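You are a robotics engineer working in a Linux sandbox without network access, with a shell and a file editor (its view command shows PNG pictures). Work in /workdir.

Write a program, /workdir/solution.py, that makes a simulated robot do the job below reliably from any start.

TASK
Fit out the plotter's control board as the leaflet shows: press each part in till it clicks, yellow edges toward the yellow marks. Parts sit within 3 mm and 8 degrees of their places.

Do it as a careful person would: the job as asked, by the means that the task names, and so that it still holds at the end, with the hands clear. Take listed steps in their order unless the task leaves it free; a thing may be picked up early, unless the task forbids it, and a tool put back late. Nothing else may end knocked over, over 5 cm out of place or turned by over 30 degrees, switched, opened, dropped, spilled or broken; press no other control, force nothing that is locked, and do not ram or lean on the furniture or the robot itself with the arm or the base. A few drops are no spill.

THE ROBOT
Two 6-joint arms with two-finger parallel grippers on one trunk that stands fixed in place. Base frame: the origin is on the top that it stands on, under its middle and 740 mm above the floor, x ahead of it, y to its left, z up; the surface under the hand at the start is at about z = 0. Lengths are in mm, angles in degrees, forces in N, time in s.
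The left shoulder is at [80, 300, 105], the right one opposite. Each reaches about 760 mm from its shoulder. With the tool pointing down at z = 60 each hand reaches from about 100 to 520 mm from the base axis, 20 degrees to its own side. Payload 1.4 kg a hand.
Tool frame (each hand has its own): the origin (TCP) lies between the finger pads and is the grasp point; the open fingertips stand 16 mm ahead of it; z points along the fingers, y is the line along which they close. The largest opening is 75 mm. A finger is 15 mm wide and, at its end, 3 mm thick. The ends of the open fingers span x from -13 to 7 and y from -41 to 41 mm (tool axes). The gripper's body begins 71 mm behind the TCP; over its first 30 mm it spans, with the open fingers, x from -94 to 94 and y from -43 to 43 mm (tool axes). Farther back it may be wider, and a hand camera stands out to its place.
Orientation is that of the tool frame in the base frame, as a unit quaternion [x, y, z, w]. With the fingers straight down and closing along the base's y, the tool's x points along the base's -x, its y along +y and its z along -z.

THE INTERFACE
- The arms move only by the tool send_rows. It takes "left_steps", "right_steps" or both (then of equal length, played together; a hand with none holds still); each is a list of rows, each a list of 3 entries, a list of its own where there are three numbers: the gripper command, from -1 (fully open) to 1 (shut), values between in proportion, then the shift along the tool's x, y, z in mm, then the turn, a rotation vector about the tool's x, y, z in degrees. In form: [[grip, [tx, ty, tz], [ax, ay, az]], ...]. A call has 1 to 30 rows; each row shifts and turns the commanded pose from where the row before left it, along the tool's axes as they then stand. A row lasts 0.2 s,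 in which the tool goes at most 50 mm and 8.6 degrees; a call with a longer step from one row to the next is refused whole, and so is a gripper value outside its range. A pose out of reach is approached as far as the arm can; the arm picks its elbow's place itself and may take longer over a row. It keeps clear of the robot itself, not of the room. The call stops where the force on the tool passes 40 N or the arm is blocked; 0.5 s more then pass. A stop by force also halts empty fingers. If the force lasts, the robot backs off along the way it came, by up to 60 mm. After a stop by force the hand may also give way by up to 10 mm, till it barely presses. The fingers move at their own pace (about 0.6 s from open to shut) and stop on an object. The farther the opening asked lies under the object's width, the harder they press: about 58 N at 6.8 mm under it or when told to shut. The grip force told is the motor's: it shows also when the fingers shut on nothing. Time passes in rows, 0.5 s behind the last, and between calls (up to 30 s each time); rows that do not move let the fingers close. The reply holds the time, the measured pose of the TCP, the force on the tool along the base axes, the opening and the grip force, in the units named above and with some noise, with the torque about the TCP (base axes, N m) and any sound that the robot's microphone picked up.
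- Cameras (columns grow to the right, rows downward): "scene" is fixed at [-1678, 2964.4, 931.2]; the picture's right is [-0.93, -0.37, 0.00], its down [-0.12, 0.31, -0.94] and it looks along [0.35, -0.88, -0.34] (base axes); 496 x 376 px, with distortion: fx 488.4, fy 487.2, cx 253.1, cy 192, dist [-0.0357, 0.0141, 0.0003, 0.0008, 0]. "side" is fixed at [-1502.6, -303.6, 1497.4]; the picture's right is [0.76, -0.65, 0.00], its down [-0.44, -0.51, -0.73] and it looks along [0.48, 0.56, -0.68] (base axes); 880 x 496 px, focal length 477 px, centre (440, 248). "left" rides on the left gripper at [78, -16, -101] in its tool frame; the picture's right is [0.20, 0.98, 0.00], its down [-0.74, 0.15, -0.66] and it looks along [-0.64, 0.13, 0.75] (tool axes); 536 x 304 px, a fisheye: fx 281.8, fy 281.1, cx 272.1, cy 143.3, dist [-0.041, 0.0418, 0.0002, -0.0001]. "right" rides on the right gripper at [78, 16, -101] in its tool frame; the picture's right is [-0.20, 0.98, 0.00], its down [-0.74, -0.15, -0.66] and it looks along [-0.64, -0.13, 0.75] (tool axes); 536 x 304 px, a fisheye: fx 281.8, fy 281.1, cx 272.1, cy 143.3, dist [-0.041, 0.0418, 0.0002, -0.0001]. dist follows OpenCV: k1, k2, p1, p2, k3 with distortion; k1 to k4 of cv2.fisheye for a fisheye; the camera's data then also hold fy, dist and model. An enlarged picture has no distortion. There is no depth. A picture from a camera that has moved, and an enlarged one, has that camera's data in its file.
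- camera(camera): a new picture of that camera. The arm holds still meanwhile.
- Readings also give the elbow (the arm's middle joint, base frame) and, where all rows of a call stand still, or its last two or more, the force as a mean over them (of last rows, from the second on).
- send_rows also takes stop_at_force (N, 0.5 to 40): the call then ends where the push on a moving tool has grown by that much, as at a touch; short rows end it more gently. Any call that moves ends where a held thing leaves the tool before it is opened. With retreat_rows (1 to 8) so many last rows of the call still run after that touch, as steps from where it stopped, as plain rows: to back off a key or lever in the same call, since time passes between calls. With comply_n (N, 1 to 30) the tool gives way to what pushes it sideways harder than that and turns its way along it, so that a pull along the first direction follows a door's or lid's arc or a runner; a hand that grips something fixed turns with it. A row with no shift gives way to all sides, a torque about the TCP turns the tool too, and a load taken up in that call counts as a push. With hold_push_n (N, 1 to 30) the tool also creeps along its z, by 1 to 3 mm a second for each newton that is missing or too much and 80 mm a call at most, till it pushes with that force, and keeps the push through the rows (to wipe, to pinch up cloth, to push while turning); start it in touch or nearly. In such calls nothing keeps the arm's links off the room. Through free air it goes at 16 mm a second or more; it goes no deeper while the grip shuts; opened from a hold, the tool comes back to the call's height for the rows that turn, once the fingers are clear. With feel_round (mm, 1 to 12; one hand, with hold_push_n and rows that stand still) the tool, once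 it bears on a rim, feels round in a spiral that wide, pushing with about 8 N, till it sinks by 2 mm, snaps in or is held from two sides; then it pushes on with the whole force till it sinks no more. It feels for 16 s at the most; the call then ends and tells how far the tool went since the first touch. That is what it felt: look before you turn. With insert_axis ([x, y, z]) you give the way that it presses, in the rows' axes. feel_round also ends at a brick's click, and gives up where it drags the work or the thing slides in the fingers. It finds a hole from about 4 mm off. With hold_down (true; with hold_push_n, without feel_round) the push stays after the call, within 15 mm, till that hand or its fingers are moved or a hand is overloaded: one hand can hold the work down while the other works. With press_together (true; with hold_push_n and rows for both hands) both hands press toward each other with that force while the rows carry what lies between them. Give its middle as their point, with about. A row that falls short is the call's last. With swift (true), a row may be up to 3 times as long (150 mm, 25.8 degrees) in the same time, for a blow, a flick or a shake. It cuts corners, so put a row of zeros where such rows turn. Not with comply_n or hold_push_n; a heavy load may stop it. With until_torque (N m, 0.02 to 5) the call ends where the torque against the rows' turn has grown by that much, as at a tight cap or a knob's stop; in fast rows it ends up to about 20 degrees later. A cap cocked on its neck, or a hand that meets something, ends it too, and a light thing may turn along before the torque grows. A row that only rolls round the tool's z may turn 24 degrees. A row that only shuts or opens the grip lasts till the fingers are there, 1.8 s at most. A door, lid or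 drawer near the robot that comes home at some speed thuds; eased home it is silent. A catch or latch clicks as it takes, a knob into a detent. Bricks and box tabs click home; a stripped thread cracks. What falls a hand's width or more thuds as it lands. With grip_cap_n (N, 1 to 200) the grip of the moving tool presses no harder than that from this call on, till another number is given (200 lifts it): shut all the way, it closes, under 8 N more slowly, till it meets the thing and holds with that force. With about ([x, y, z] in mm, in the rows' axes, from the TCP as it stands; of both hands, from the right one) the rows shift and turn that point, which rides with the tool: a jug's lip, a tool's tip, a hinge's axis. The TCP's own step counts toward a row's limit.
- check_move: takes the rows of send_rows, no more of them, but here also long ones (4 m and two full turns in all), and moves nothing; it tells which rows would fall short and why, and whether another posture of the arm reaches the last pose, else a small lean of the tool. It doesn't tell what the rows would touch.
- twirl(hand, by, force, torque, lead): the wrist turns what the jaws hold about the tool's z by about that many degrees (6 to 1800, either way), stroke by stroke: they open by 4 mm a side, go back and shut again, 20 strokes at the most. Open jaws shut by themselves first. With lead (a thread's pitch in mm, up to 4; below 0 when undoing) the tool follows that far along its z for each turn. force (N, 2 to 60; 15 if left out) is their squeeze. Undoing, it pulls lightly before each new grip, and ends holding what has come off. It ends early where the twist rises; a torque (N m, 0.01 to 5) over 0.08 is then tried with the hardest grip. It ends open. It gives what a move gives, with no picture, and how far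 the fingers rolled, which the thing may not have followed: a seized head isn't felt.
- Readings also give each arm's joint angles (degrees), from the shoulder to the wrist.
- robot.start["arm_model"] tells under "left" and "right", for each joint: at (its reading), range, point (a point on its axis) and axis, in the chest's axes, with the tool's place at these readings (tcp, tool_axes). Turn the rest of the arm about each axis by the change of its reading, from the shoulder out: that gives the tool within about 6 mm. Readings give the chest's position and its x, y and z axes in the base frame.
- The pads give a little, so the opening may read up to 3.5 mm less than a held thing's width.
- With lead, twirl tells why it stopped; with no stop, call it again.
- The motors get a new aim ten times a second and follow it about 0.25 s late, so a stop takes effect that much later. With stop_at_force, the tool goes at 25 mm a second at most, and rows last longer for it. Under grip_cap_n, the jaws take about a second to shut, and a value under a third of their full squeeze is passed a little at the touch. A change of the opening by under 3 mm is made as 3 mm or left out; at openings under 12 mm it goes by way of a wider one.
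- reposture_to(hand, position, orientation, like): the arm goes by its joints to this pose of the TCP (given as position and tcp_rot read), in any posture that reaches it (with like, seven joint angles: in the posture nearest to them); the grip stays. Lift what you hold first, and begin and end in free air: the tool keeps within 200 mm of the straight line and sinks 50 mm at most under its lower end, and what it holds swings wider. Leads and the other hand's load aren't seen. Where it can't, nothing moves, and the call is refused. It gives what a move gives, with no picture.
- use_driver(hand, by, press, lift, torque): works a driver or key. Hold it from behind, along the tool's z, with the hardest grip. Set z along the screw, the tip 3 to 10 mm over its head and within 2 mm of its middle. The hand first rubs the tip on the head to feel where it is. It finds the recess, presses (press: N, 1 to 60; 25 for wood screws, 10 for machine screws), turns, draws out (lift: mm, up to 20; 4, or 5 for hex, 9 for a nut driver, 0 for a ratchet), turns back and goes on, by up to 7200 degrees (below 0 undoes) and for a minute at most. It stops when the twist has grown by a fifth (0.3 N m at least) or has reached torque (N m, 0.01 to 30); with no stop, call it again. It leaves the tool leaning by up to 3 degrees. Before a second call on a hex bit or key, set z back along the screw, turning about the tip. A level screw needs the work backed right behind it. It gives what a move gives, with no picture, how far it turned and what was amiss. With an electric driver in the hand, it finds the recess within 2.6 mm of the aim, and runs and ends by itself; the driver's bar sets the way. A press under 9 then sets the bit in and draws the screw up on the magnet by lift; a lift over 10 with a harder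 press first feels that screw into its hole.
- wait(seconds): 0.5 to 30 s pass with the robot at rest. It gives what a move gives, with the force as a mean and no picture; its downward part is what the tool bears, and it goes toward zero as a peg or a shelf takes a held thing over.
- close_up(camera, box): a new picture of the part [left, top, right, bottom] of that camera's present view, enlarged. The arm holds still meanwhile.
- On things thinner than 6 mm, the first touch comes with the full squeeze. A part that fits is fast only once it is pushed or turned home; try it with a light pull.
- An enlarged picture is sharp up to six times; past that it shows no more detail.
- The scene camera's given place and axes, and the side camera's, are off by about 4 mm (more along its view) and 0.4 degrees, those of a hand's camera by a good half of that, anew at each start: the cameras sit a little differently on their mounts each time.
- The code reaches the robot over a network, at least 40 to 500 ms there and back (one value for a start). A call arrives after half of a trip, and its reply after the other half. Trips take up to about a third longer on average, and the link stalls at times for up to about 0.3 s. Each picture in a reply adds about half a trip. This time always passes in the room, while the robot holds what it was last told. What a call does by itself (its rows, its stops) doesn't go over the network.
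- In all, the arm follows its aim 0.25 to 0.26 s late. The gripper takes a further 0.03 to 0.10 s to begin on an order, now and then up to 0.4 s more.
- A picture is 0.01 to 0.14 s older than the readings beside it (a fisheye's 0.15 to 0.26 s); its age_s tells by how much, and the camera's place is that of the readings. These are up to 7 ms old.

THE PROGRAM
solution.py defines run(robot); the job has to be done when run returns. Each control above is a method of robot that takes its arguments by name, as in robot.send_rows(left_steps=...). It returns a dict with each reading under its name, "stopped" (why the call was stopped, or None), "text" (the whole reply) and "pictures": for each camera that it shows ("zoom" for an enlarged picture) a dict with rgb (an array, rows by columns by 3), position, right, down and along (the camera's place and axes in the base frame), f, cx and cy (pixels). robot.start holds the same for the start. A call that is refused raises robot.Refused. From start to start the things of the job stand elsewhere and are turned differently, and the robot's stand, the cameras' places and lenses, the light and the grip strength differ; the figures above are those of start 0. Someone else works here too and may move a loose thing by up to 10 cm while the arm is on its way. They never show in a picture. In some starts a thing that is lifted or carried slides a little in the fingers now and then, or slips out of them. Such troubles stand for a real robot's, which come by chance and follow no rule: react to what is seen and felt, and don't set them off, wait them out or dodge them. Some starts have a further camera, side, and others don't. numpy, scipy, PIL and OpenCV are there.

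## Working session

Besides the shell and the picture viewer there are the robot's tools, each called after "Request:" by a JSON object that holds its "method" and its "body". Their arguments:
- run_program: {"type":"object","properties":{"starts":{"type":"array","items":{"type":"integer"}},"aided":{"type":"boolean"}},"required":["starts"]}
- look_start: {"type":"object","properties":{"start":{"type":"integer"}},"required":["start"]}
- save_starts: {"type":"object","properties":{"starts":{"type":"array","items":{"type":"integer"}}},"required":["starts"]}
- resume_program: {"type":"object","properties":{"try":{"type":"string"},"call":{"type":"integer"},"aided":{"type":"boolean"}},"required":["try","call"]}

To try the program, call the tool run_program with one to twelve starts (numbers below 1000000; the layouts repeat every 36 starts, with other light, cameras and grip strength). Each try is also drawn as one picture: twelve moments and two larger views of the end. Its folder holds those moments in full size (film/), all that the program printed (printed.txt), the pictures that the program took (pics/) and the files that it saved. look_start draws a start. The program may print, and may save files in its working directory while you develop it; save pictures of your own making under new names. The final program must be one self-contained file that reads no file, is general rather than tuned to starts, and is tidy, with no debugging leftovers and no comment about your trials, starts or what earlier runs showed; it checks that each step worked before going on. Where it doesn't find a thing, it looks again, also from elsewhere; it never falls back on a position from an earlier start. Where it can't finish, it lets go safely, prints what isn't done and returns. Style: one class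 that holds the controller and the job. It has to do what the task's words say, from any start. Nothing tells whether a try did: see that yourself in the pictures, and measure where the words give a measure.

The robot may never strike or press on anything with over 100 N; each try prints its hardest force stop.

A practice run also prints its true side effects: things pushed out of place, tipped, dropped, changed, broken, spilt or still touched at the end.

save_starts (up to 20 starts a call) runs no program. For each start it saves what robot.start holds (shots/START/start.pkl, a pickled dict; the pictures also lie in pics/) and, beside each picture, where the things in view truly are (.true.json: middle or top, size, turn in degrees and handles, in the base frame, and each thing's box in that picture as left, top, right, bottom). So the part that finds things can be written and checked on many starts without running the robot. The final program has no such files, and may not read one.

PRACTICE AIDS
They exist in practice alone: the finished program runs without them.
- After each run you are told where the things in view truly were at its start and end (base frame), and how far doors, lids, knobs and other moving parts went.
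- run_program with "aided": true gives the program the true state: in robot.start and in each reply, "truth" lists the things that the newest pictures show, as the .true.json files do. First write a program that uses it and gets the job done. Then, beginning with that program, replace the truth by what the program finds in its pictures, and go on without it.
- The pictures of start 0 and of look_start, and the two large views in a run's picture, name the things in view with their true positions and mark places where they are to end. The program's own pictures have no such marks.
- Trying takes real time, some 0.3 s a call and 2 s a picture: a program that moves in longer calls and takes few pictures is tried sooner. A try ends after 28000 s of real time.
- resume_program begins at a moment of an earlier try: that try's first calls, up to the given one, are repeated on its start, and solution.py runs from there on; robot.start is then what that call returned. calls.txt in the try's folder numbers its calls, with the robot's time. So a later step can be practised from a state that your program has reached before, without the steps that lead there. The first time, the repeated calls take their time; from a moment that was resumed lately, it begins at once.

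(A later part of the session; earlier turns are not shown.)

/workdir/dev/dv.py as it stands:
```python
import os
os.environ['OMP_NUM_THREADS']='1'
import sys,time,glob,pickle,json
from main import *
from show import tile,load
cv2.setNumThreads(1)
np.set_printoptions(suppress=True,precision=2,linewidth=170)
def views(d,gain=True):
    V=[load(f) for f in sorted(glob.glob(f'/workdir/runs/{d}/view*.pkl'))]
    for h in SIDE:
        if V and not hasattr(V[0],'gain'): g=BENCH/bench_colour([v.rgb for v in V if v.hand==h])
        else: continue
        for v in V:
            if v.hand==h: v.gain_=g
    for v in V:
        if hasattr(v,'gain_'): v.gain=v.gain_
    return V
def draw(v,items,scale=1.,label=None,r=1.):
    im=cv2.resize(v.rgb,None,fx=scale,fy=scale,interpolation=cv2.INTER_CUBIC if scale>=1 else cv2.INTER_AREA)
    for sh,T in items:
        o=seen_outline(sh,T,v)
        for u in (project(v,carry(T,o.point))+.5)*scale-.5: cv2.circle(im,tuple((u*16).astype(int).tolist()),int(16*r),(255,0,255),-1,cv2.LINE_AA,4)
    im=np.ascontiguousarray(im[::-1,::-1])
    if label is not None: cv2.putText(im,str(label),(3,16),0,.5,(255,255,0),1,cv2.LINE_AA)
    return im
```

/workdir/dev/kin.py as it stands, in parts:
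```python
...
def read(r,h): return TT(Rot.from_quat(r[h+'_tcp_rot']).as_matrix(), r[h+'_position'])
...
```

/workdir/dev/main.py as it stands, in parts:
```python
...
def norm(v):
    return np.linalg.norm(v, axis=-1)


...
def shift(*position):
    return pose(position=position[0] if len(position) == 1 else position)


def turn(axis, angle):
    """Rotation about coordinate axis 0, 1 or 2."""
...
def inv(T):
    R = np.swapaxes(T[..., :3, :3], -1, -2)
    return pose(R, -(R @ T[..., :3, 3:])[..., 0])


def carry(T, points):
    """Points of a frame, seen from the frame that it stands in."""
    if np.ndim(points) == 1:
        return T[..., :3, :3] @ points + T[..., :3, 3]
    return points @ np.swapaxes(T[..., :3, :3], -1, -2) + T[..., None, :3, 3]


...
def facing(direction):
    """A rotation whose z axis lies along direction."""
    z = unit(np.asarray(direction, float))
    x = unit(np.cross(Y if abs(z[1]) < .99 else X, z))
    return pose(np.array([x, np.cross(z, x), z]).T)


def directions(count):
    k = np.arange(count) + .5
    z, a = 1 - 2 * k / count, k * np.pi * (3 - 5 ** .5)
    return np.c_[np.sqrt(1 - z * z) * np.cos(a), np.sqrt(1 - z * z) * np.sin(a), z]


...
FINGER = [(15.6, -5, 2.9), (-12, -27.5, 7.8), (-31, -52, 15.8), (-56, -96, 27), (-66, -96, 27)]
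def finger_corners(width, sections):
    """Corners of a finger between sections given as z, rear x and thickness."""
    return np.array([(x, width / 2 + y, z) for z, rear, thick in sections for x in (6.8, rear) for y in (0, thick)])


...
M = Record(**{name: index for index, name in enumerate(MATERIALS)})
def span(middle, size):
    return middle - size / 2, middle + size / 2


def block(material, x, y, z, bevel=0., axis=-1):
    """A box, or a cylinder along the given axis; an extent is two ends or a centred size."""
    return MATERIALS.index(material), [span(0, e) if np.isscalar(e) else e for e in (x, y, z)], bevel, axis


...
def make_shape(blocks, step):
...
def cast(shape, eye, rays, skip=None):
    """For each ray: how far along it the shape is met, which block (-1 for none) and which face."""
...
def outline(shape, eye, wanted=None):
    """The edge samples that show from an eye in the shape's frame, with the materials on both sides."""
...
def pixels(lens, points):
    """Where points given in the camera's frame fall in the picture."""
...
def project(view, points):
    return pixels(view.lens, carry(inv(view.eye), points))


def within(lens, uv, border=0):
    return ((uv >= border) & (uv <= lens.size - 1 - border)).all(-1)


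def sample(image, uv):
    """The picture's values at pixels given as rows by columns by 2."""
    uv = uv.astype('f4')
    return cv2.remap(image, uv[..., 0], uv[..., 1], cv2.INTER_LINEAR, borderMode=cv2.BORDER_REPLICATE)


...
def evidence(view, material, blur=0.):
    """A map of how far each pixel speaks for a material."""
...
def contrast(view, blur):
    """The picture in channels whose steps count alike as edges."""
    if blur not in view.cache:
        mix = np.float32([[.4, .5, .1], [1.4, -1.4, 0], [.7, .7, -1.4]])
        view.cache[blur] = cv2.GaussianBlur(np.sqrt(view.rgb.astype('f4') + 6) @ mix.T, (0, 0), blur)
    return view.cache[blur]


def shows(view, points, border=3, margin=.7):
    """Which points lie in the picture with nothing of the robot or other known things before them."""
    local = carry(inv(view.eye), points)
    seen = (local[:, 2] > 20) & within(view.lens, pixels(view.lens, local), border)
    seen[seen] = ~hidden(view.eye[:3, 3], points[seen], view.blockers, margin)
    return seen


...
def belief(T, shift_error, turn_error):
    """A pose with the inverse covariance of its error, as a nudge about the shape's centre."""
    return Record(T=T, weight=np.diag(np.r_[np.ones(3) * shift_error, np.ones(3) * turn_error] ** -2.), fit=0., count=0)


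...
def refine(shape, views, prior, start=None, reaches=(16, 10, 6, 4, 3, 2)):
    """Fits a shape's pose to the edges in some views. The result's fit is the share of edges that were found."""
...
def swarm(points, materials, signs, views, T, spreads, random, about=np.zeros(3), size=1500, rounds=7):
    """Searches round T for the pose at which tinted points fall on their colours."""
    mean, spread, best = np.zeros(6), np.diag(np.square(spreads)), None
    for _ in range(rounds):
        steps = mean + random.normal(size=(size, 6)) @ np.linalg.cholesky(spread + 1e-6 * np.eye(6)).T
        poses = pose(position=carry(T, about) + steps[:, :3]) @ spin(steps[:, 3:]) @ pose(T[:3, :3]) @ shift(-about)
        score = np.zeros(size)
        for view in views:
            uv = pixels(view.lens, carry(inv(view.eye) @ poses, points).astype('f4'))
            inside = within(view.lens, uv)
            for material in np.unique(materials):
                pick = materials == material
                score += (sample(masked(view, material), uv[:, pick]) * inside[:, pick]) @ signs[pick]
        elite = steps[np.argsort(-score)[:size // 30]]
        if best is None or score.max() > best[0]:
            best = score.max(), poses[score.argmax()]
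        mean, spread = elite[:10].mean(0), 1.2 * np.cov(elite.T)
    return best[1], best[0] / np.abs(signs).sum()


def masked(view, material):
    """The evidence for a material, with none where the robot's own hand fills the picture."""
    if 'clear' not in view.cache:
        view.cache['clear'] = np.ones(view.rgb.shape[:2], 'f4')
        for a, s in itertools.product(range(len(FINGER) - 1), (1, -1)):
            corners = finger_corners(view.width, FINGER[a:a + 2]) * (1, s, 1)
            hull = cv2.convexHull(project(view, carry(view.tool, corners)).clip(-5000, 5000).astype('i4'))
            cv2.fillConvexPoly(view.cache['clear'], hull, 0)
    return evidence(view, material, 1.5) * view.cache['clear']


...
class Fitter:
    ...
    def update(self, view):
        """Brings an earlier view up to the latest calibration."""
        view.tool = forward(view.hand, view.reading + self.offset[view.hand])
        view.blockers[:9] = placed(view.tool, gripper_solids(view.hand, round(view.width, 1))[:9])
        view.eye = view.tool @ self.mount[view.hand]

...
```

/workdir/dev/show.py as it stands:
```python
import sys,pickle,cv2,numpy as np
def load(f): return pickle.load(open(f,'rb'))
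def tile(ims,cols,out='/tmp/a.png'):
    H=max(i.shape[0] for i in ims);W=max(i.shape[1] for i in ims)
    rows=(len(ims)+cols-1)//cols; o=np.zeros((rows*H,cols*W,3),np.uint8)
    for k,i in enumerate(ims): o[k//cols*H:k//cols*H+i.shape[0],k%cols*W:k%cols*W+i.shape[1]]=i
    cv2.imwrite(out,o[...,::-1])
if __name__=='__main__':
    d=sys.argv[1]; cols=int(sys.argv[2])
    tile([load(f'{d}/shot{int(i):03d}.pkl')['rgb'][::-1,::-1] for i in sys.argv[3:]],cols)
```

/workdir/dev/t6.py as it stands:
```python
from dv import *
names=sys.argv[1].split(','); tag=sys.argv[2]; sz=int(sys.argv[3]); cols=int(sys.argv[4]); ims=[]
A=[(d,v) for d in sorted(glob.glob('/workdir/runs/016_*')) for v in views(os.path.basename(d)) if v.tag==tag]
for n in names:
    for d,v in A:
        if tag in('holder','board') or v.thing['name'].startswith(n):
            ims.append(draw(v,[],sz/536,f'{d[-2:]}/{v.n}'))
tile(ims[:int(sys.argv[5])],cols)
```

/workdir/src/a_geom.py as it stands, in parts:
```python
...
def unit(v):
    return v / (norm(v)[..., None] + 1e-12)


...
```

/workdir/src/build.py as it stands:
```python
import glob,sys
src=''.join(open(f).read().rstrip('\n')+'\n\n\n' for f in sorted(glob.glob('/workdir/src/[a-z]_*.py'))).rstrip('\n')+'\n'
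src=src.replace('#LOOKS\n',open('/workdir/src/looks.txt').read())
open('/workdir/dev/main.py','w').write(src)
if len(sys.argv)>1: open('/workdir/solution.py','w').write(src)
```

View /tmp/a.png

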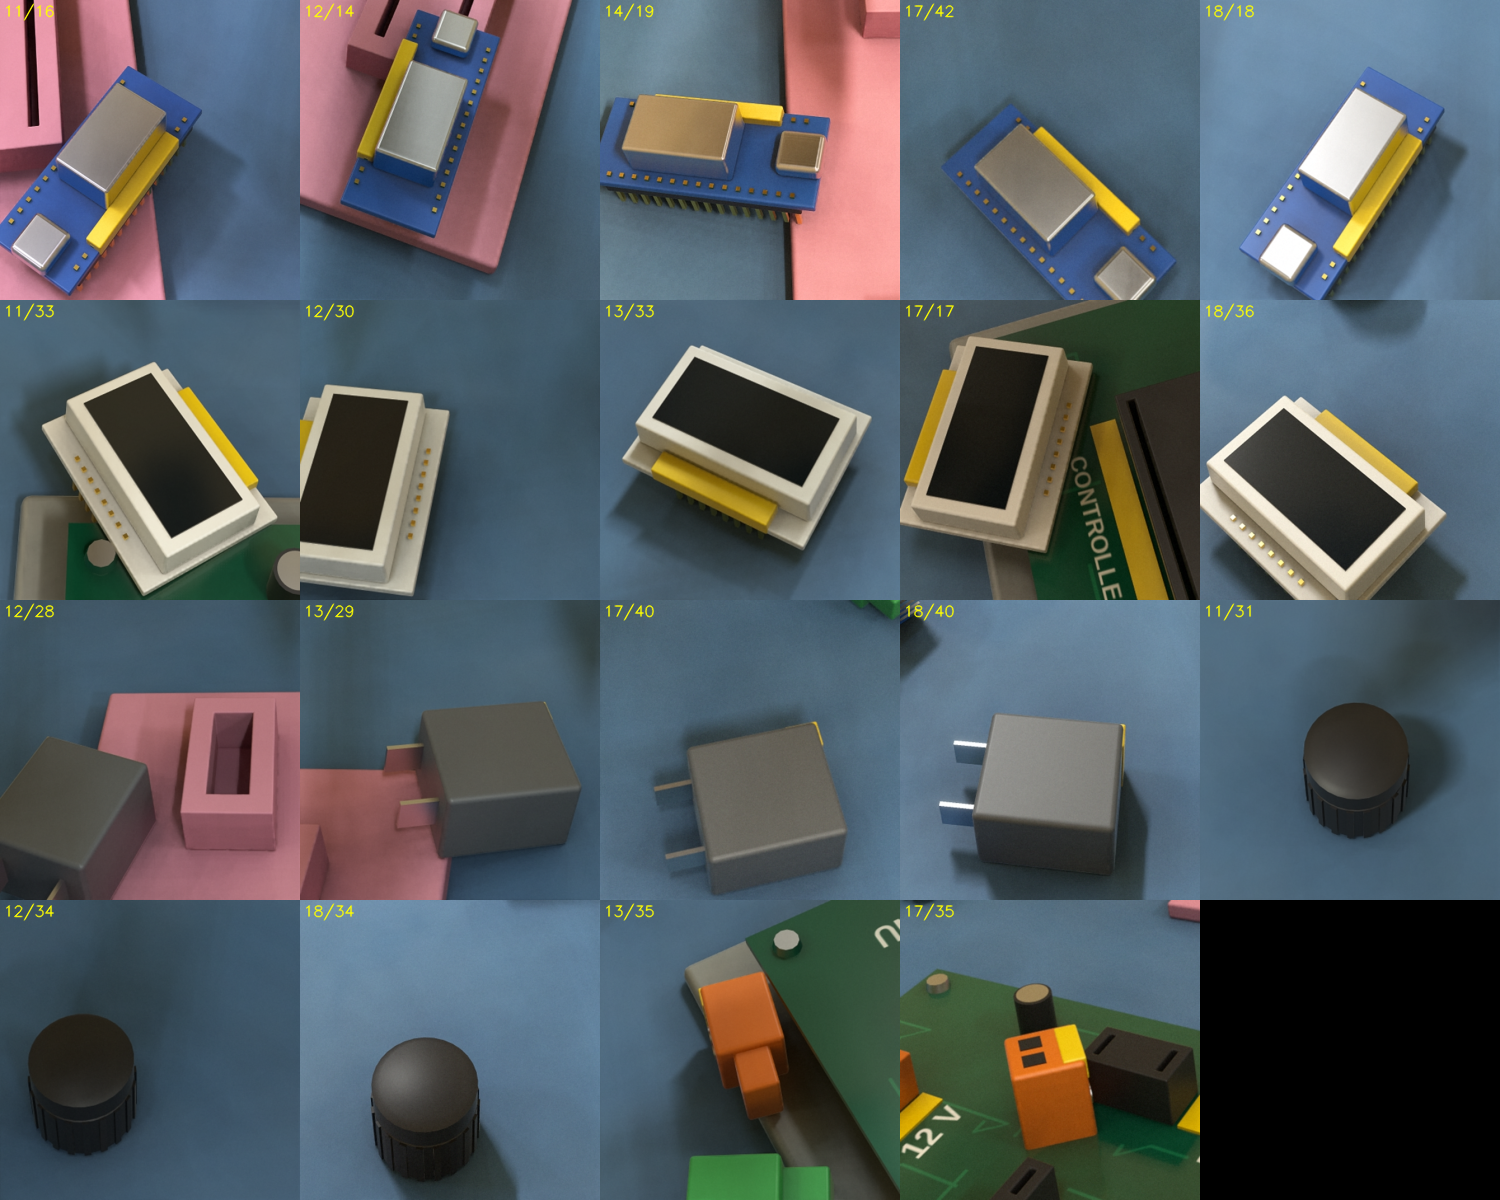

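```bash
cd /workdir/dev && python3 t6.py stepper near 300 5 15 && cp /tmp/a.png /tmp/b.png && python3 t6.py x holder 500 3 6
```

```text
(no output)
```

View /tmp/b.png

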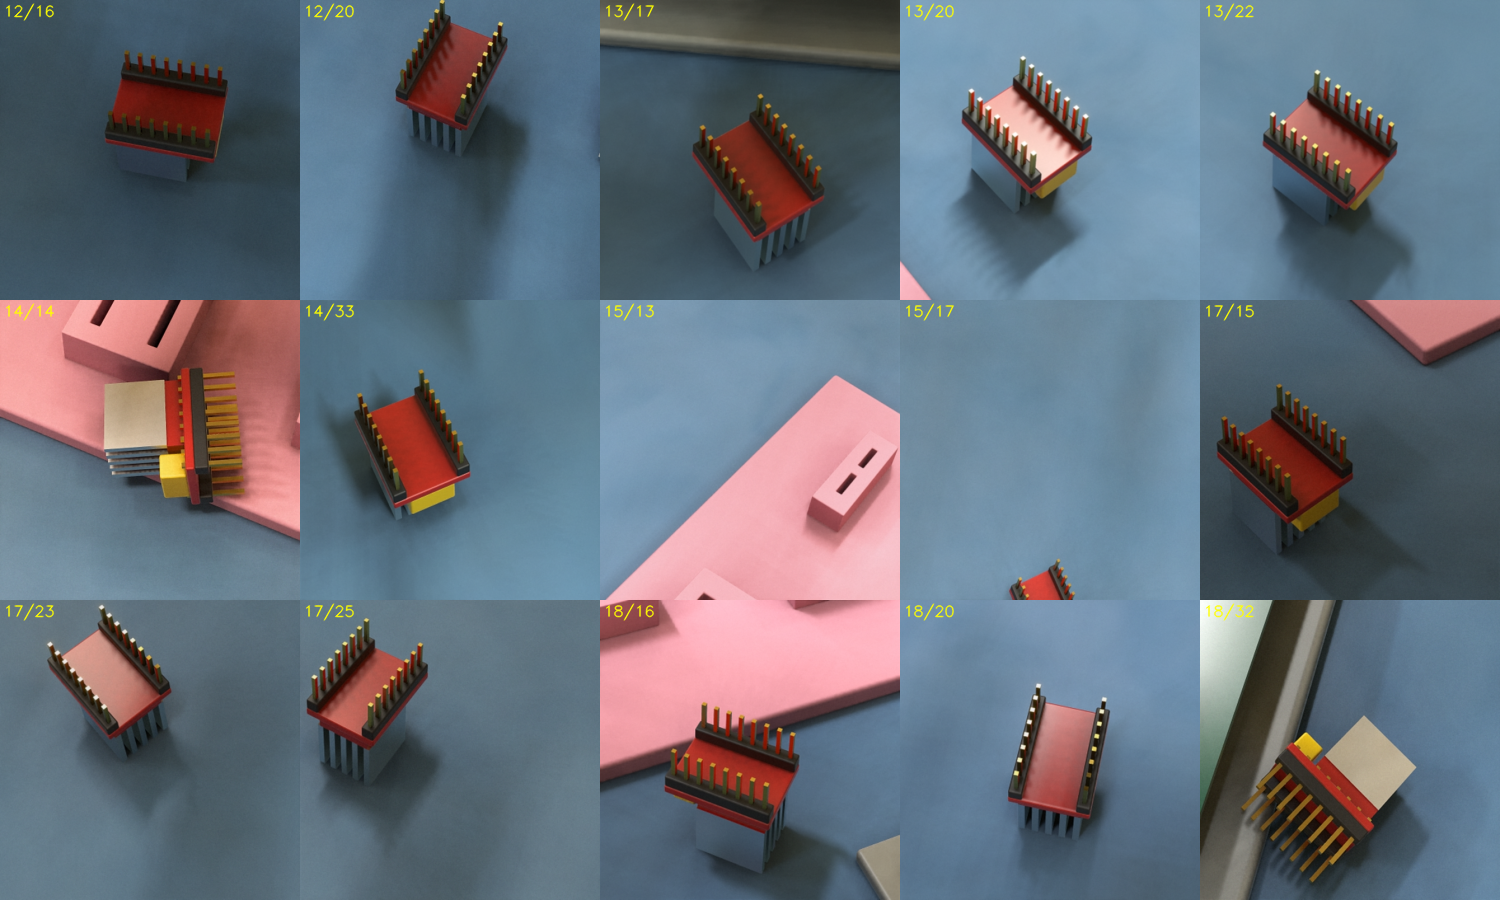

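View /tmp/a.png

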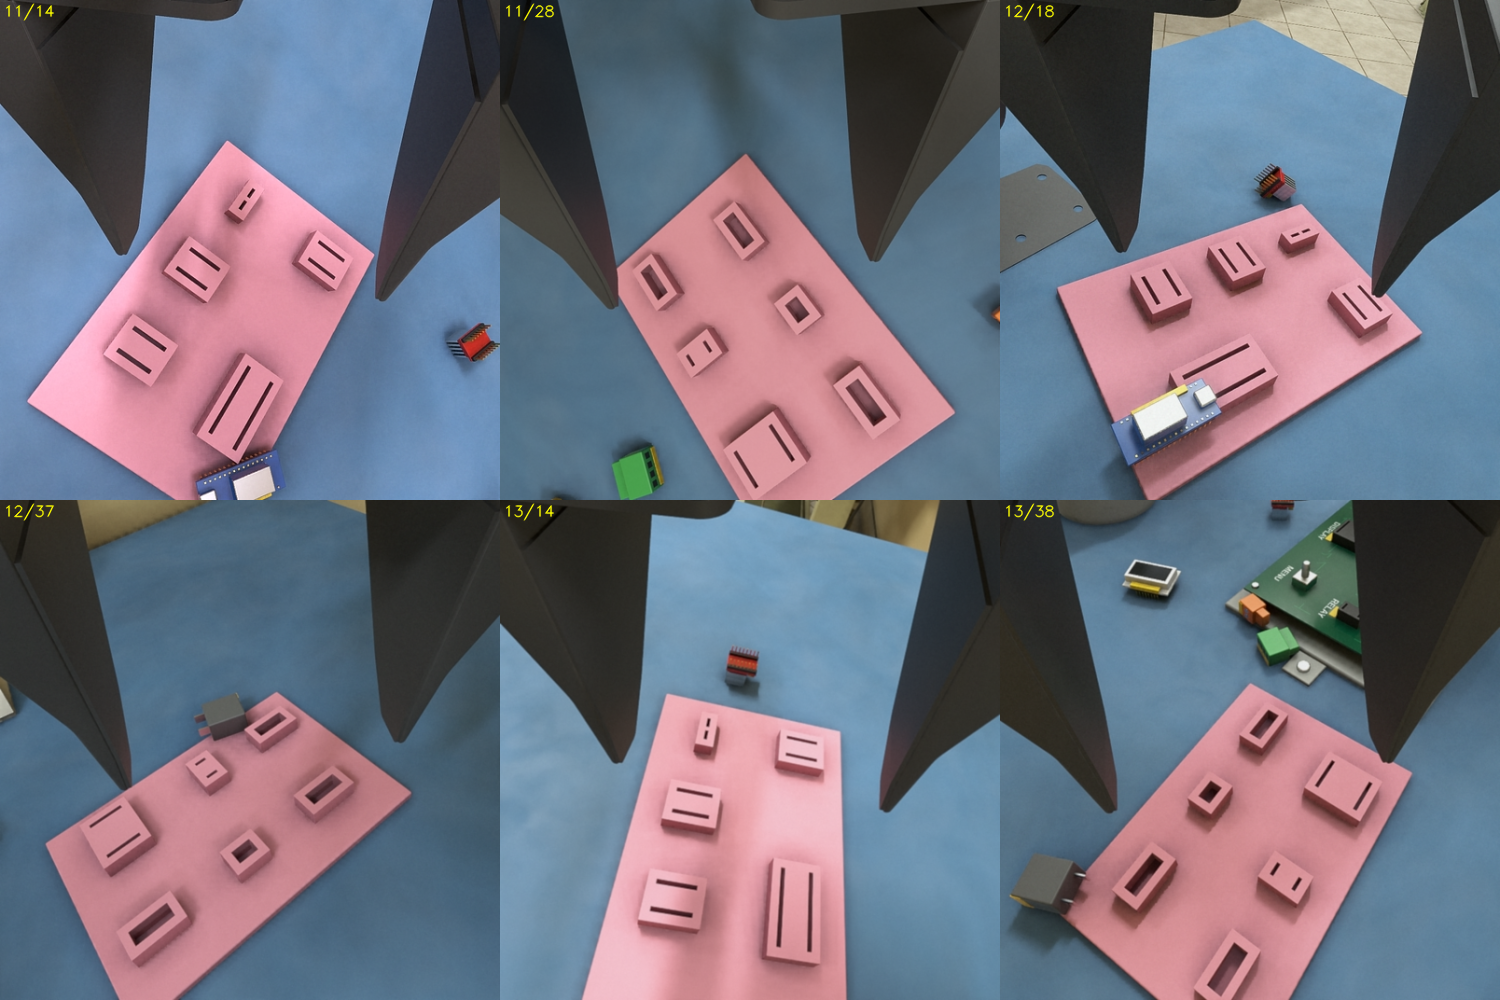

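```bash
cd /workdir && cat > src/g_search.py <<'E'
# ---------------------------------------------------------------- recognising parts

CELLS = 26
PLAY = 4


def colours_of(shape):
    return [material for material in np.unique(shape.material) if material < M.metal]


def window(centre, cell, count):
    """Points of a square grid round a point of the camera's frame, at right angles to the line of sight."""
    steps = (np.arange(count) - count / 2 + .5) * cell
    return carry(facing(centre), np.stack([*np.meshgrid(steps, steps), np.full((count, count), norm(centre))], -1))


@lru_cache(None)
def templates(kind):
    """The part's colours and edge directions as they show from all round."""
    shape = part_shape(kind)
    cell, poses, rows = shape.radius / 11.5, [], []
    rays = window(220 * Z, cell / 2, 2 * CELLS).reshape(-1, 3)
    for direction in directions(220):
        T = inv(facing(direction)) @ shift(-shape.centre)
        eye = carry(inv(T), -220 * Z)
        label = shape.material[cast(shape, eye, rays @ T[:3, :3])[1]].reshape(CELLS, 2, CELLS, 2)
        layers = [(label == colour).mean((1, 3)) * (3 if colour == M.yellow else 1) / 250 for colour in colours_of(shape)]
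        lines = outline(shape, eye)
        points, out = carry(T, lines.point), lines.out @ T[:3, :3].T
        at = (points[:, 1::-1] * 220 / (220 + points[:, 2:]) / cell + CELLS / 2).astype(int).clip(0, CELLS - 1)
        weight = np.where(lines.inner == lines.outer, .4, 1)
        for wave in (np.cos, np.sin):
            layers.append(np.zeros((CELLS, CELLS)))
            np.add.at(layers[-1], tuple(at.T), 2.5 * weight / weight.sum() * wave(2 * np.arctan2(out[:, 1], out[:, 0])))
        poses.append(T)
        rows.append(np.ravel(layers))
    return poses, np.array(rows, 'f4')


def likely_poses(kind, view, point, keep):
    """Rough poses in which a part near the point would look most like the view."""
    shape, (poses, rows) = part_shape(kind), templates(kind)
    centre, cell, count = carry(inv(view.eye), point), shape.radius / 11.5, 50
    uv = pixels(view.lens, window(centre, cell / 4, 4 * count))
    seen = in_sight(view, uv)
    image = sample(contrast(view, 1.), uv)
    dx, dy = cv2.Sobel(image, -1, 1, 0) / 8, cv2.Sobel(image, -1, 0, 1) / 8
    energy = (dx * dx + dy * dy).sum(2) + .04
    layers = [cv2.GaussianBlur(sample(evidence(view, colour), uv) * seen, (0, 0), 1) for colour in colours_of(shape)]
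    layers += [cv2.GaussianBlur(wave.sum(2) / energy * seen, (0, 0), 2) for wave in (dx * dx - dy * dy, 2 * dx * dy)]
    layers = np.stack([cv2.resize(layer, (count, count), interpolation=cv2.INTER_AREA) for layer in layers], -1)
    square, found = window(Z, 1, CELLS + 2 * PLAY)[..., :2], []
    for angle in range(0, 360, 10):
        turned = sample(layers, square @ turn(2, -angle)[:2, :2] + count / 2 - .5)
        turned[..., -2:] = turned[..., -2:] @ turn(2, 2 * angle)[:2, :2]
        patches = np.lib.stride_tricks.sliding_window_view(turned, (CELLS, CELLS), (0, 1))
        score = patches.reshape((2 * PLAY + 1) ** 2, -1) @ rows.T
        for k in np.argsort(-score.max(0))[:12]:
            y, x = (np.array(divmod(score[:, k].argmax(), 2 * PLAY + 1)) - PLAY) * cell
            found.append((score[:, k].max(), turn(2, angle) @ shift(x, y, norm(centre)) @ poses[k]))
    best = []
    for _, T in sorted(found, key=lambda entry: -entry[0]):
        if len(best) < keep and all(np.trace(T[:3, :3].T @ U[:3, :3]) < 2.8 for U in best):
            best.append(T)
    return [view.eye @ facing(centre) @ T for T in best]


def agreement(shape, T, view, count=64):
    """How well the view's colours suit a pose: the mean evidence where the shape is coloured, that for
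    its yellow edge in square millimetres, and the share of it that shows."""
    points = carry(view.eye, window(carry(inv(view.eye) @ T, shape.centre), 2 * shape.radius / count, count)).reshape(-1, 3)
    eye = carry(inv(T), view.eye[:3, 3])
    rays = carry(inv(T), points) - eye
    depth, index, _ = cast(shape, eye, rays)
    label = shape.material[index]
    points, label = carry(T, eye + depth[label < M.metal, None] * rays[label < M.metal]), label[label < M.metal]
    seen = shows(view, points)
    uv, label = project(view, points[seen])[None], label[seen]
    if len(label) < 30:
        return Record(colour=0., yellow=0., share=0.)
    values = np.choose(label, [sample(evidence(view, m), uv)[0] if m in label else 0 for m in range(M.metal)])
    return Record(colour=values.mean(), share=seen.mean(),
                  yellow=values[label == M.yellow].sum() * (2 * shape.radius / count) ** 2)


def rate(shape, found, view):
    """Adds to a fitted pose how well it suits the view as a whole."""
    vars(found).update(vars(agreement(shape, found.T, view)))
    found.score = found.fit + .4 * found.colour + .06 * np.tanh(found.yellow / 15)
    return found


def recognise(kind, view, point, keep=6):
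    """The best pose for a part of this kind near the point."""
    shape = part_shape(kind)

    def fitted(T):
        return rate(shape, refine(shape, [view], belief(T, 8, 20)), view)

    best = max(map(fitted, likely_poses(kind, view, point, keep)), key=lambda found: found.score)
    return max(best, fitted(best.T @ turn(2, 180)), key=lambda found: found.score)
E
python3 - <<'E'
s=open('/workdir/src/d_seeing.py').read()
a=s.index('def masked(')
s=s[:a]+'''def in_sight(view, uv):
    """1 at the pixels that lie in the picture and are not filled by the hand's own fingers, else 0."""
    if 'clear' not in view.cache:
        view.cache['clear'] = np.pad(np.ones(view.lens.size[::-1] - 2, 'f4'), 1)
        for a, s in itertools.product(range(len(FINGER) - 1), (1, -1)):
            corners = finger_corners(view.width, FINGER[a:a + 2]) * (1, s, 1)
            hull = cv2.convexHull(project(view, carry(view.tool, corners)).clip(-5000, 5000).astype('i4'))
            cv2.fillConvexPoly(view.cache['clear'], hull, 0)
    return sample(view.cache['clear'], uv)
'''
s=s.replace("inside = within(view.lens, uv)","seen = in_sight(view, uv)").replace("(sample(masked(view, material), uv[:, pick]) * inside[:, pick])","(sample(evidence(view, material, 1.5), uv[:, pick]) * seen[:, pick])")
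open('/workdir/src/d_seeing.py','w').write(s)
E
cat > dev/parts1.py <<'E'
from dv import *
def O(p): return Record(**p)
def controller(p):
    p=O(p); return [block('blue',p.W,p.D,(p.z1,p.z2),.15),block('metal',(p.cx0,p.cx1),p.cd,(p.z2,p.H),.4),
      block('metal',(p.ux0,p.ux1),p.ud,(p.z2,p.uz),.7),block('yellow',p.yw,(p.y0,p.y1),(p.yz0,p.yz1),.3)]+[b for s in (1,-1) for b in (block('black',p.hl,span(s*7.62,p.hw),(p.z0,p.z1),.2),block('pins',36.3,span(s*7.62,.7),(0,p.z0)))]
def display(p):
    p=O(p); return [block('white',p.W,p.D,(p.z1,p.z2),.15),block('white',p.bw,p.bd,(p.z2,p.H),.4),block('black',p.sw,p.sd,(p.H,p.H+.02)),
      block('yellow',p.yw,(p.y0,p.y1),(p.yz0,p.yz1),.3)]+[b for s in (1,-1) for b in (block('black',20.3,span(s*12.5,2.5),(p.z0,p.z1),.2),block('pins',18.5,span(s*12.5,.7),(0,p.z0)))]
def stepper(p):
    p=O(p); return [block('red',p.W,p.D,(p.z1,p.z2),.15),block('metal',p.kw,(p.k0,p.k1),(p.kz,p.H)),block('red',p.kw,(p.k0,p.k1),(p.z2,p.kz)),
      block('yellow',p.yw,(p.y0,p.y1),(p.yz0,p.yz1),.3)]+[b for s in (1,-1) for b in (block('black',span(s*6.35,p.hw),p.hl,(p.z0,p.z1),.2),block('pins',span(s*6.35,.7),18.5,(0,p.z0)))]
def fuse(p):
    p=O(p); return [block('purple',p.W,p.D,(p.z0,p.z1),.3),block('purple',p.cw,p.cd,(p.z1,p.H),.3)]+[block('metal',span(s*p.s,p.bw),.7,(0,p.z0)) for s in (1,-1)]
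def relay(p):
    p=O(p); return [block('grey',p.W,p.D,(p.z0,p.H),.7),block('yellow',p.yw,(p.y0,p.y1),(p.yz0,p.yz1),.2)]+[block('metal',p.bw,span(s*p.s,.8),(0,p.z0)) for s in (1,-1)]
def plug(col,ways):
  def f(p):
    p=O(p); return [block(col,p.W,p.D,(p.z0,p.H),.6),block(col,p.nw,p.nd,(0,p.z0+1),.3),block('yellow',p.yw,(p.y0,p.y1),(p.yz0,p.yz1),.2)]+[block('black',span(s*p.hs,p.hw),span(p.hy,p.hd),(p.H+.1,p.H+.12)) for s in ways]+[block('metal',span(s*p.hs,p.sr),(-p.D/2-.3,-p.D/2),span(p.sz,p.sr),0,1) for s in ways]
  return f
def knob(p):
    p=O(p); return [block('black',p.W,p.W,(0,p.H),.4,2)]
PARTS=dict(
 controller=(controller,dict(W=44,D=18,z0=6,z1=8.5,z2=10.1,cx0=-16,cx1=4,cd=12,H=18,ux0=14.5,ux1=22,ud=7.5,uz=13.2,yw=26,y0=-9.3,y1=-6.5,yz0=9.5,yz1=12.5,hl=38.1,hw=2.5),'W z1'),
 display=(display,dict(W=38,D=29,z0=6,z1=8.5,z2=10.1,bw=35.3,bd=19.7,H=16.4,sw=30.7,sd=14.8,yw=23.5,y0=-14.7,y1=-10.5,yz0=9.5,yz1=12.5),'W z1 z0'),
 stepper=(stepper,dict(W=15.24,D=20.32,z0=6,z1=8.5,z2=10.1,kw=11,k0=-5.5,k1=6.5,kz=13.5,H=25,yw=9,y0=-10.3,y1=-6.7,yz0=10.1,yz1=15,hl=20.3,hw=2.54),'z1 D'),
 fuse=(fuse,dict(W=18.2,D=4.2,z0=7.2,z1=17.7,cw=19.1,cd=5.2,H=19.7,s=4.6,bw=5.2),'s'),
 relay=(relay,dict(W=15.5,D=22,z0=7.5,H=32,yw=14,y0=-11.3,y1=-6.3,yz0=26.5,yz1=32.2,bw=6,s=6.5),'s H'),
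 motor=(plug('green',(-1.5,-.5,.5,1.5)),dict(W=22,D=12.7,z0=8,H=23.8,nw=19.7,nd=6.6,yw=20.3,y0=-6.6,y1=-2.7,yz0=19.7,yz1=24,hs=5,hw=3.3,hd=4,hy=2,sr=3.4,sz=14.6),'W'),
 power=(plug('orange',(-.5,.5)),dict(W=12.5,D=12.7,z0=8,H=23.8,nw=10.1,nd=6.6,yw=11,y0=-6.6,y1=-2.7,yz0=19.7,yz1=24,hs=5.4,hw=3.3,hd=4,hy=2,sr=3.4,sz=14.6),'H'),
 knob=(knob,dict(W=19,H=18),'W'))
NAME={'controller module':'controller','display module':'display','stepper driver module':'stepper','purple fuse':'fuse','relay':'relay','motor plug':'motor','power plug':'power','menu knob':'knob'}
if os.path.exists('/workdir/dev/P.pkl'):
    for k,P in load('/workdir/dev/P.pkl').items(): PARTS[k][1].update(P)
import main
main.part_shape=part_shape=lru_cache(None)(lambda k:make_shape(PARTS[k][0](PARTS[k][1]),.8))
E
cat > dev/label.py <<'E'
from parts1 import *
out=[]
for d in sorted(glob.glob('/workdir/runs/016_*')):
    for v in views(os.path.basename(d)):
        if v.tag in('far','near'):
            k=NAME[v.thing['name']]; p=np.array(v.thing['centre']); t=time.time()
            # first try at truth, then shifted toward the colour blob
            r=max((recognise(k,v,p+o,4) for o in ([0,0,0],[9,0,0])),key=lambda r:r.score)
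            sh=part_shape(k); c=carry(r.T,sh.centre)
            out.append(dict(d=d,n=v.n,k=k,r=r,tag=v.tag,err=c-p,t=v.thing,dt=time.time()-t))
pickle.dump(out,open('labels.pkl','wb'))
for k in PARTS:
    o=[x for x in out if x['k']==k]; print(k,'dt %.1f'%np.median([x['dt'] for x in o])); print(' fit',np.array([x['r'].fit for x in o])); print(' col',np.array([x['r'].colour for x in o]))
for d in sorted({x['d'] for x in out}): print(d[-2:],np.median([x['err'] for x in out if x['d']==d and x['r'].score>.8],0))
E
python3 src/build.py; cd dev; time python3 label.py
```

```text
controller dt 0.6
 fit [0.51 0.39 0.51 0.55 0.46 0.33 0.93 0.56 0.44 0.53 0.38]
 col [ 0.19  0.19  0.31 -0.43  0.1   0.32  0.27  0.36 -0.21  0.52  0.35]
display dt 0.7
 fit [0.73 0.67 0.72 0.6  0.82 0.63 0.59 0.   0.7  0.48 0.8  0.31]
 col [0.67 0.9  0.81 0.65 0.62 0.83 0.38 0.   0.88 0.71 0.54 0.41]
stepper dt 0.6
 fit [0.69 0.82 0.57 0.8  0.74 0.55 0.36 0.51 0.8  0.44 0.78 0.63 0.72 0.69 0.73 0.71 0.69 0.58 0.   0.01 0.7  0.56 0.34 0.42 0.34 0.33 0.25 0.81 0.44 0.48 0.68 0.68 0.64]
 col [ 0.73  0.62  0.64  0.44  0.71  0.41  0.48 -0.17  0.65  0.48  0.57 -0.23  0.76  0.43  0.74  0.74  0.69  0.66  0.    0.    0.   -0.72  0.06  0.28 -0.46 -0.97 -0.83 -0.52
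  0.17  0.55  0.22  0.56  0.76]
fuse dt 0.4
 fit [0.76 0.31 0.74 0.   0.37]
 col [ 0.97 -0.83  0.95  0.    0.29]
relay dt 0.4
 fit [0.59 0.51 0.15 0.73 0.52 0.62 0.73 0.67 0.44 0.32 0.52]
 col [0.78 0.87 0.7  0.47 0.83 0.03 0.9  0.6  0.88 0.5  0.57]
motor dt 0.6
 fit [0.82 0.86 0.66 0.69 0.45 0.57 0.6  0.86 0.77 0.85 0.79 0.73 0.83 0.65 0.76 0.74 0.51 0.75 0.49 0.85 0.75 0.36 0.5  0.75 0.52 0.33 0.79 0.58 0.74 0.79 0.44 0.33]
 col [0.84 0.89 0.88 0.96 0.33 0.84 0.92 0.91 0.91 0.62 0.61 0.7  0.79 0.59 0.37 0.82 0.64 0.87 0.88 0.84 0.74 0.11 0.82 0.93 0.44 0.46 0.57 0.73 0.87 0.89 0.37 0.51]
power dt 0.5
 fit [0.77 0.76 0.52 0.71 0.88 0.49 0.66]
 col [ 0.32  0.84 -0.02  0.89  0.74  0.45  0.36]
knob dt 0.3
 fit [0.7  0.71 0.73 0.56 0.78 0.7  0.71 0.72 0.6  0.54]
 col [-0.14  0.66  0.53  0.91  0.86 -0.18  0.2   0.35  0.28  0.18]
11 [-2.43  2.97 -7.37]
12 [ 9.42  7.48 -4.72]
13 [-1.41  0.86 -4.35]
14 [ 5.32 -0.36 -4.55]
15 [ 8.54  9.27 -4.76]
17 [-7.02  4.14 -2.74]
18 [-3.15 -4.99 -2.48]
real	1m13.380s
user	1m10.456s
sys	0m0.841s
```

```bash
cd /workdir/dev && cat > t7.py <<'E'
from parts1 import *
L=load('labels.pkl')
for x in L:
    if x['r'].score>.95 and x['d'][-2:] in ('12','13','17'):
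        v=load(f"{x['d']}/view{x['n']:03d}.pkl"); c=carry(x['r'].T,part_shape(x['k']).centre); ray=unit(c-v.eye[:3,3]); e=x['err']
        # put on the true height along the ray
        e2=e-ray*e[2]/ray[2]
        print(x['d'][-2:],x['n'],v.hand[0],x['k'][:5],x['tag'],x['t']['centre'],'d %.0f'%norm(c-v.eye[:3,3]),e,'level',e2[:2],'ray',ray)
E
python3 t7.py; grep -h board /workdir/runs/016_start12/log.txt | tail -8
```

```text
12 15 l stepp far [136.0, 133.0, 13.0] d 308 [ 9.73  0.39 -4.77] level [7.94 0.4 ] ray [ 0.35 -0.   -0.94]
12 16 l stepp near [136.0, 133.0, 13.0] d 194 [ 5.87  3.82 -4.72] level [4.72 1.88] ray [ 0.22  0.37 -0.9 ]
12 17 l power far [164.0, 66.0, 6.0] d 300 [10.74  2.59 -0.06] level [10.71  2.6 ] ray [ 0.37 -0.12 -0.92]
12 29 r displ far [432.0, -24.0, 8.0] d 302 [ 5.08 12.85 -5.64] level [ 2.93 13.99] ray [ 0.35 -0.19 -0.92]
12 31 r motor far [315.0, -5.0, 12.0] d 298 [4.35 8.53 0.38] level [4.4  8.49] ray [ 0.12 -0.09 -0.99]
12 36 r motor near [125.0, -210.0, 7.0] d 197 [15.99  4.4  -2.17] level [14.6   4.18] ray [ 0.54  0.08 -0.84]
13 15 l knob far [379.0, 186.0, 9.0] d 306 [-0.62 -0.98 -8.41] level [-7.67 -0.3 ] ray [ 0.64 -0.06 -0.76]
13 16 l stepp far [152.0, 80.0, 13.0] d 298 [-3.06 -2.05 -0.43] level [-3.14 -1.91] ray [ 0.18 -0.3  -0.94]
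13 19 l stepp far [250.0, 468.0, 13.0] d 306 [-1.26  4.47 -2.98] level [-1.29  2.96] ray [ 0.01  0.45 -0.89]
13 21 l stepp far [458.0, 242.0, 13.0] d 300 [-2.75  0.98 -2.05] level [-3.72  0.76] ray [ 0.42  0.1  -0.9 ]
13 30 r motor far [250.0, -54.0, 8.0] d 300 [-1.68  4.94 -6.24] level [-3.96  5.34] ray [ 0.34 -0.06 -0.94]
13 31 r motor near [250.0, -54.0, 8.0] d 190 [-4.8   1.32 -6.08] level [-8.39  3.41] ray [ 0.49 -0.28 -0.83]
13 32 r displ far [131.0, -64.0, 8.0] d 298 [-3.86  5.   -3.07] level [-5.58  4.4 ] ray [ 0.48  0.17 -0.86]
13 33 r displ near [131.0, -64.0, 8.0] d 187 [-1.27  0.76 -2.66] level [ 0.13 -0.05] ray [-0.45  0.26 -0.86]
13 35 r power near [219.0, -42.0, 11.0] d 185 [ 1.41  0.17 -1.21] level [ 2.18 -0.03] ray [-0.53  0.14 -0.84]
13 36 r motor far [330.0, -31.0, 21.0] d 299 [ 2.15 -1.61 -4.35] level [ 2.53 -4.32] ray [-0.07  0.53 -0.85]
13 37 r motor near [330.0, -31.0, 21.0] d 191 [-0.58  0.02 -6.45] level [ 3.91 -4.34] ray [-0.5   0.48 -0.72]
13 39 r motor near [110.0, -167.0, 7.0] d 190 [-0.82  1.39 -3.64] level [ 0.84 -0.07] ray [-0.39  0.34 -0.86]
17 16 l displ far [249.0, 68.0, 19.0] d 294 [-7.21 -0.21 -2.93] level [-8.65 -0.77] ray [ 0.44  0.17 -0.88]
17 18 l motor far [304.0, 47.0, 21.0] d 298 [-4.77  1.85 -1.55] level [-4.89  1.49] ray [ 0.08  0.22 -0.97]
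17 33 r motor near [462.0, -197.0, 7.0] d 195 [-2.82  7.32 -8.42] level [-6.5  5.9] ray [ 0.4   0.15 -0.91]
17 39 r relay far [467.0, -128.0, 8.0] d 301 [-6.2   4.9  -6.05] level [-13.71   2.3 ] ray [ 0.75  0.26 -0.61]
[8/10/2 c8 v3] board left [326.79 128.13] -89.04 off [-0.    0.89  1.09 -1.55  0.03 -0.01] resid [-0.   -0.   -0.04 -0.01 -0.01 -0.  ]
[14/14/2 c10 v4] board left [321.8  129.76] -89.94 off [-0.07 -0.22  1.84 -1.29 -0.65 -0.97] resid [ 1.03 -0.43  0.81 -0.11 -0.31  0.04]
[17/17/2 c12 v5] board left [320.73 128.78] -90.14 off [-0.1  -0.13  1.83 -1.45 -0.86 -1.14] resid [ 2.51  0.49 -0.2   0.1  -0.26  0.12]
[26/24/3 c15 v6] board left [320.94 128.72] -90.60 off [ 0.03  0.36  1.42 -1.2  -0.79 -1.58] resid [-0.16 -1.3  -1.64  0.13 -0.61  0.07]
[33/30/3 c18 v7] board right [331.46 145.91] -86.89 off [ 2.07  0.81  0.64 -5.87  1.32  1.74] resid [-0.03  0.04 -0.08  0.01 -0.03 -0.01]
[39/36/4 c20 v8] board right [333.33 149.43] -86.20 off [ 1.45  3.4  -1.77 -4.91 -0.    0.45] resid [ 0.09  1.75 -1.85  0.09  0.    0.31]
[42/38/4 c22 v9] board right [331.61 146.64] -86.90 off [ 2.21  2.34 -0.76 -4.82  1.08  1.74] resid [-0.91 -1.64 -0.46  0.51 -0.5  -0.04]
[46/43/5 c24 v10] board right [330.66 144.52] -87.19 off [ 2.43  1.79 -0.29 -4.71  1.25  2.14] resid [-1.11  1.    1.9  -0.16 -0.41 -0.05]
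```

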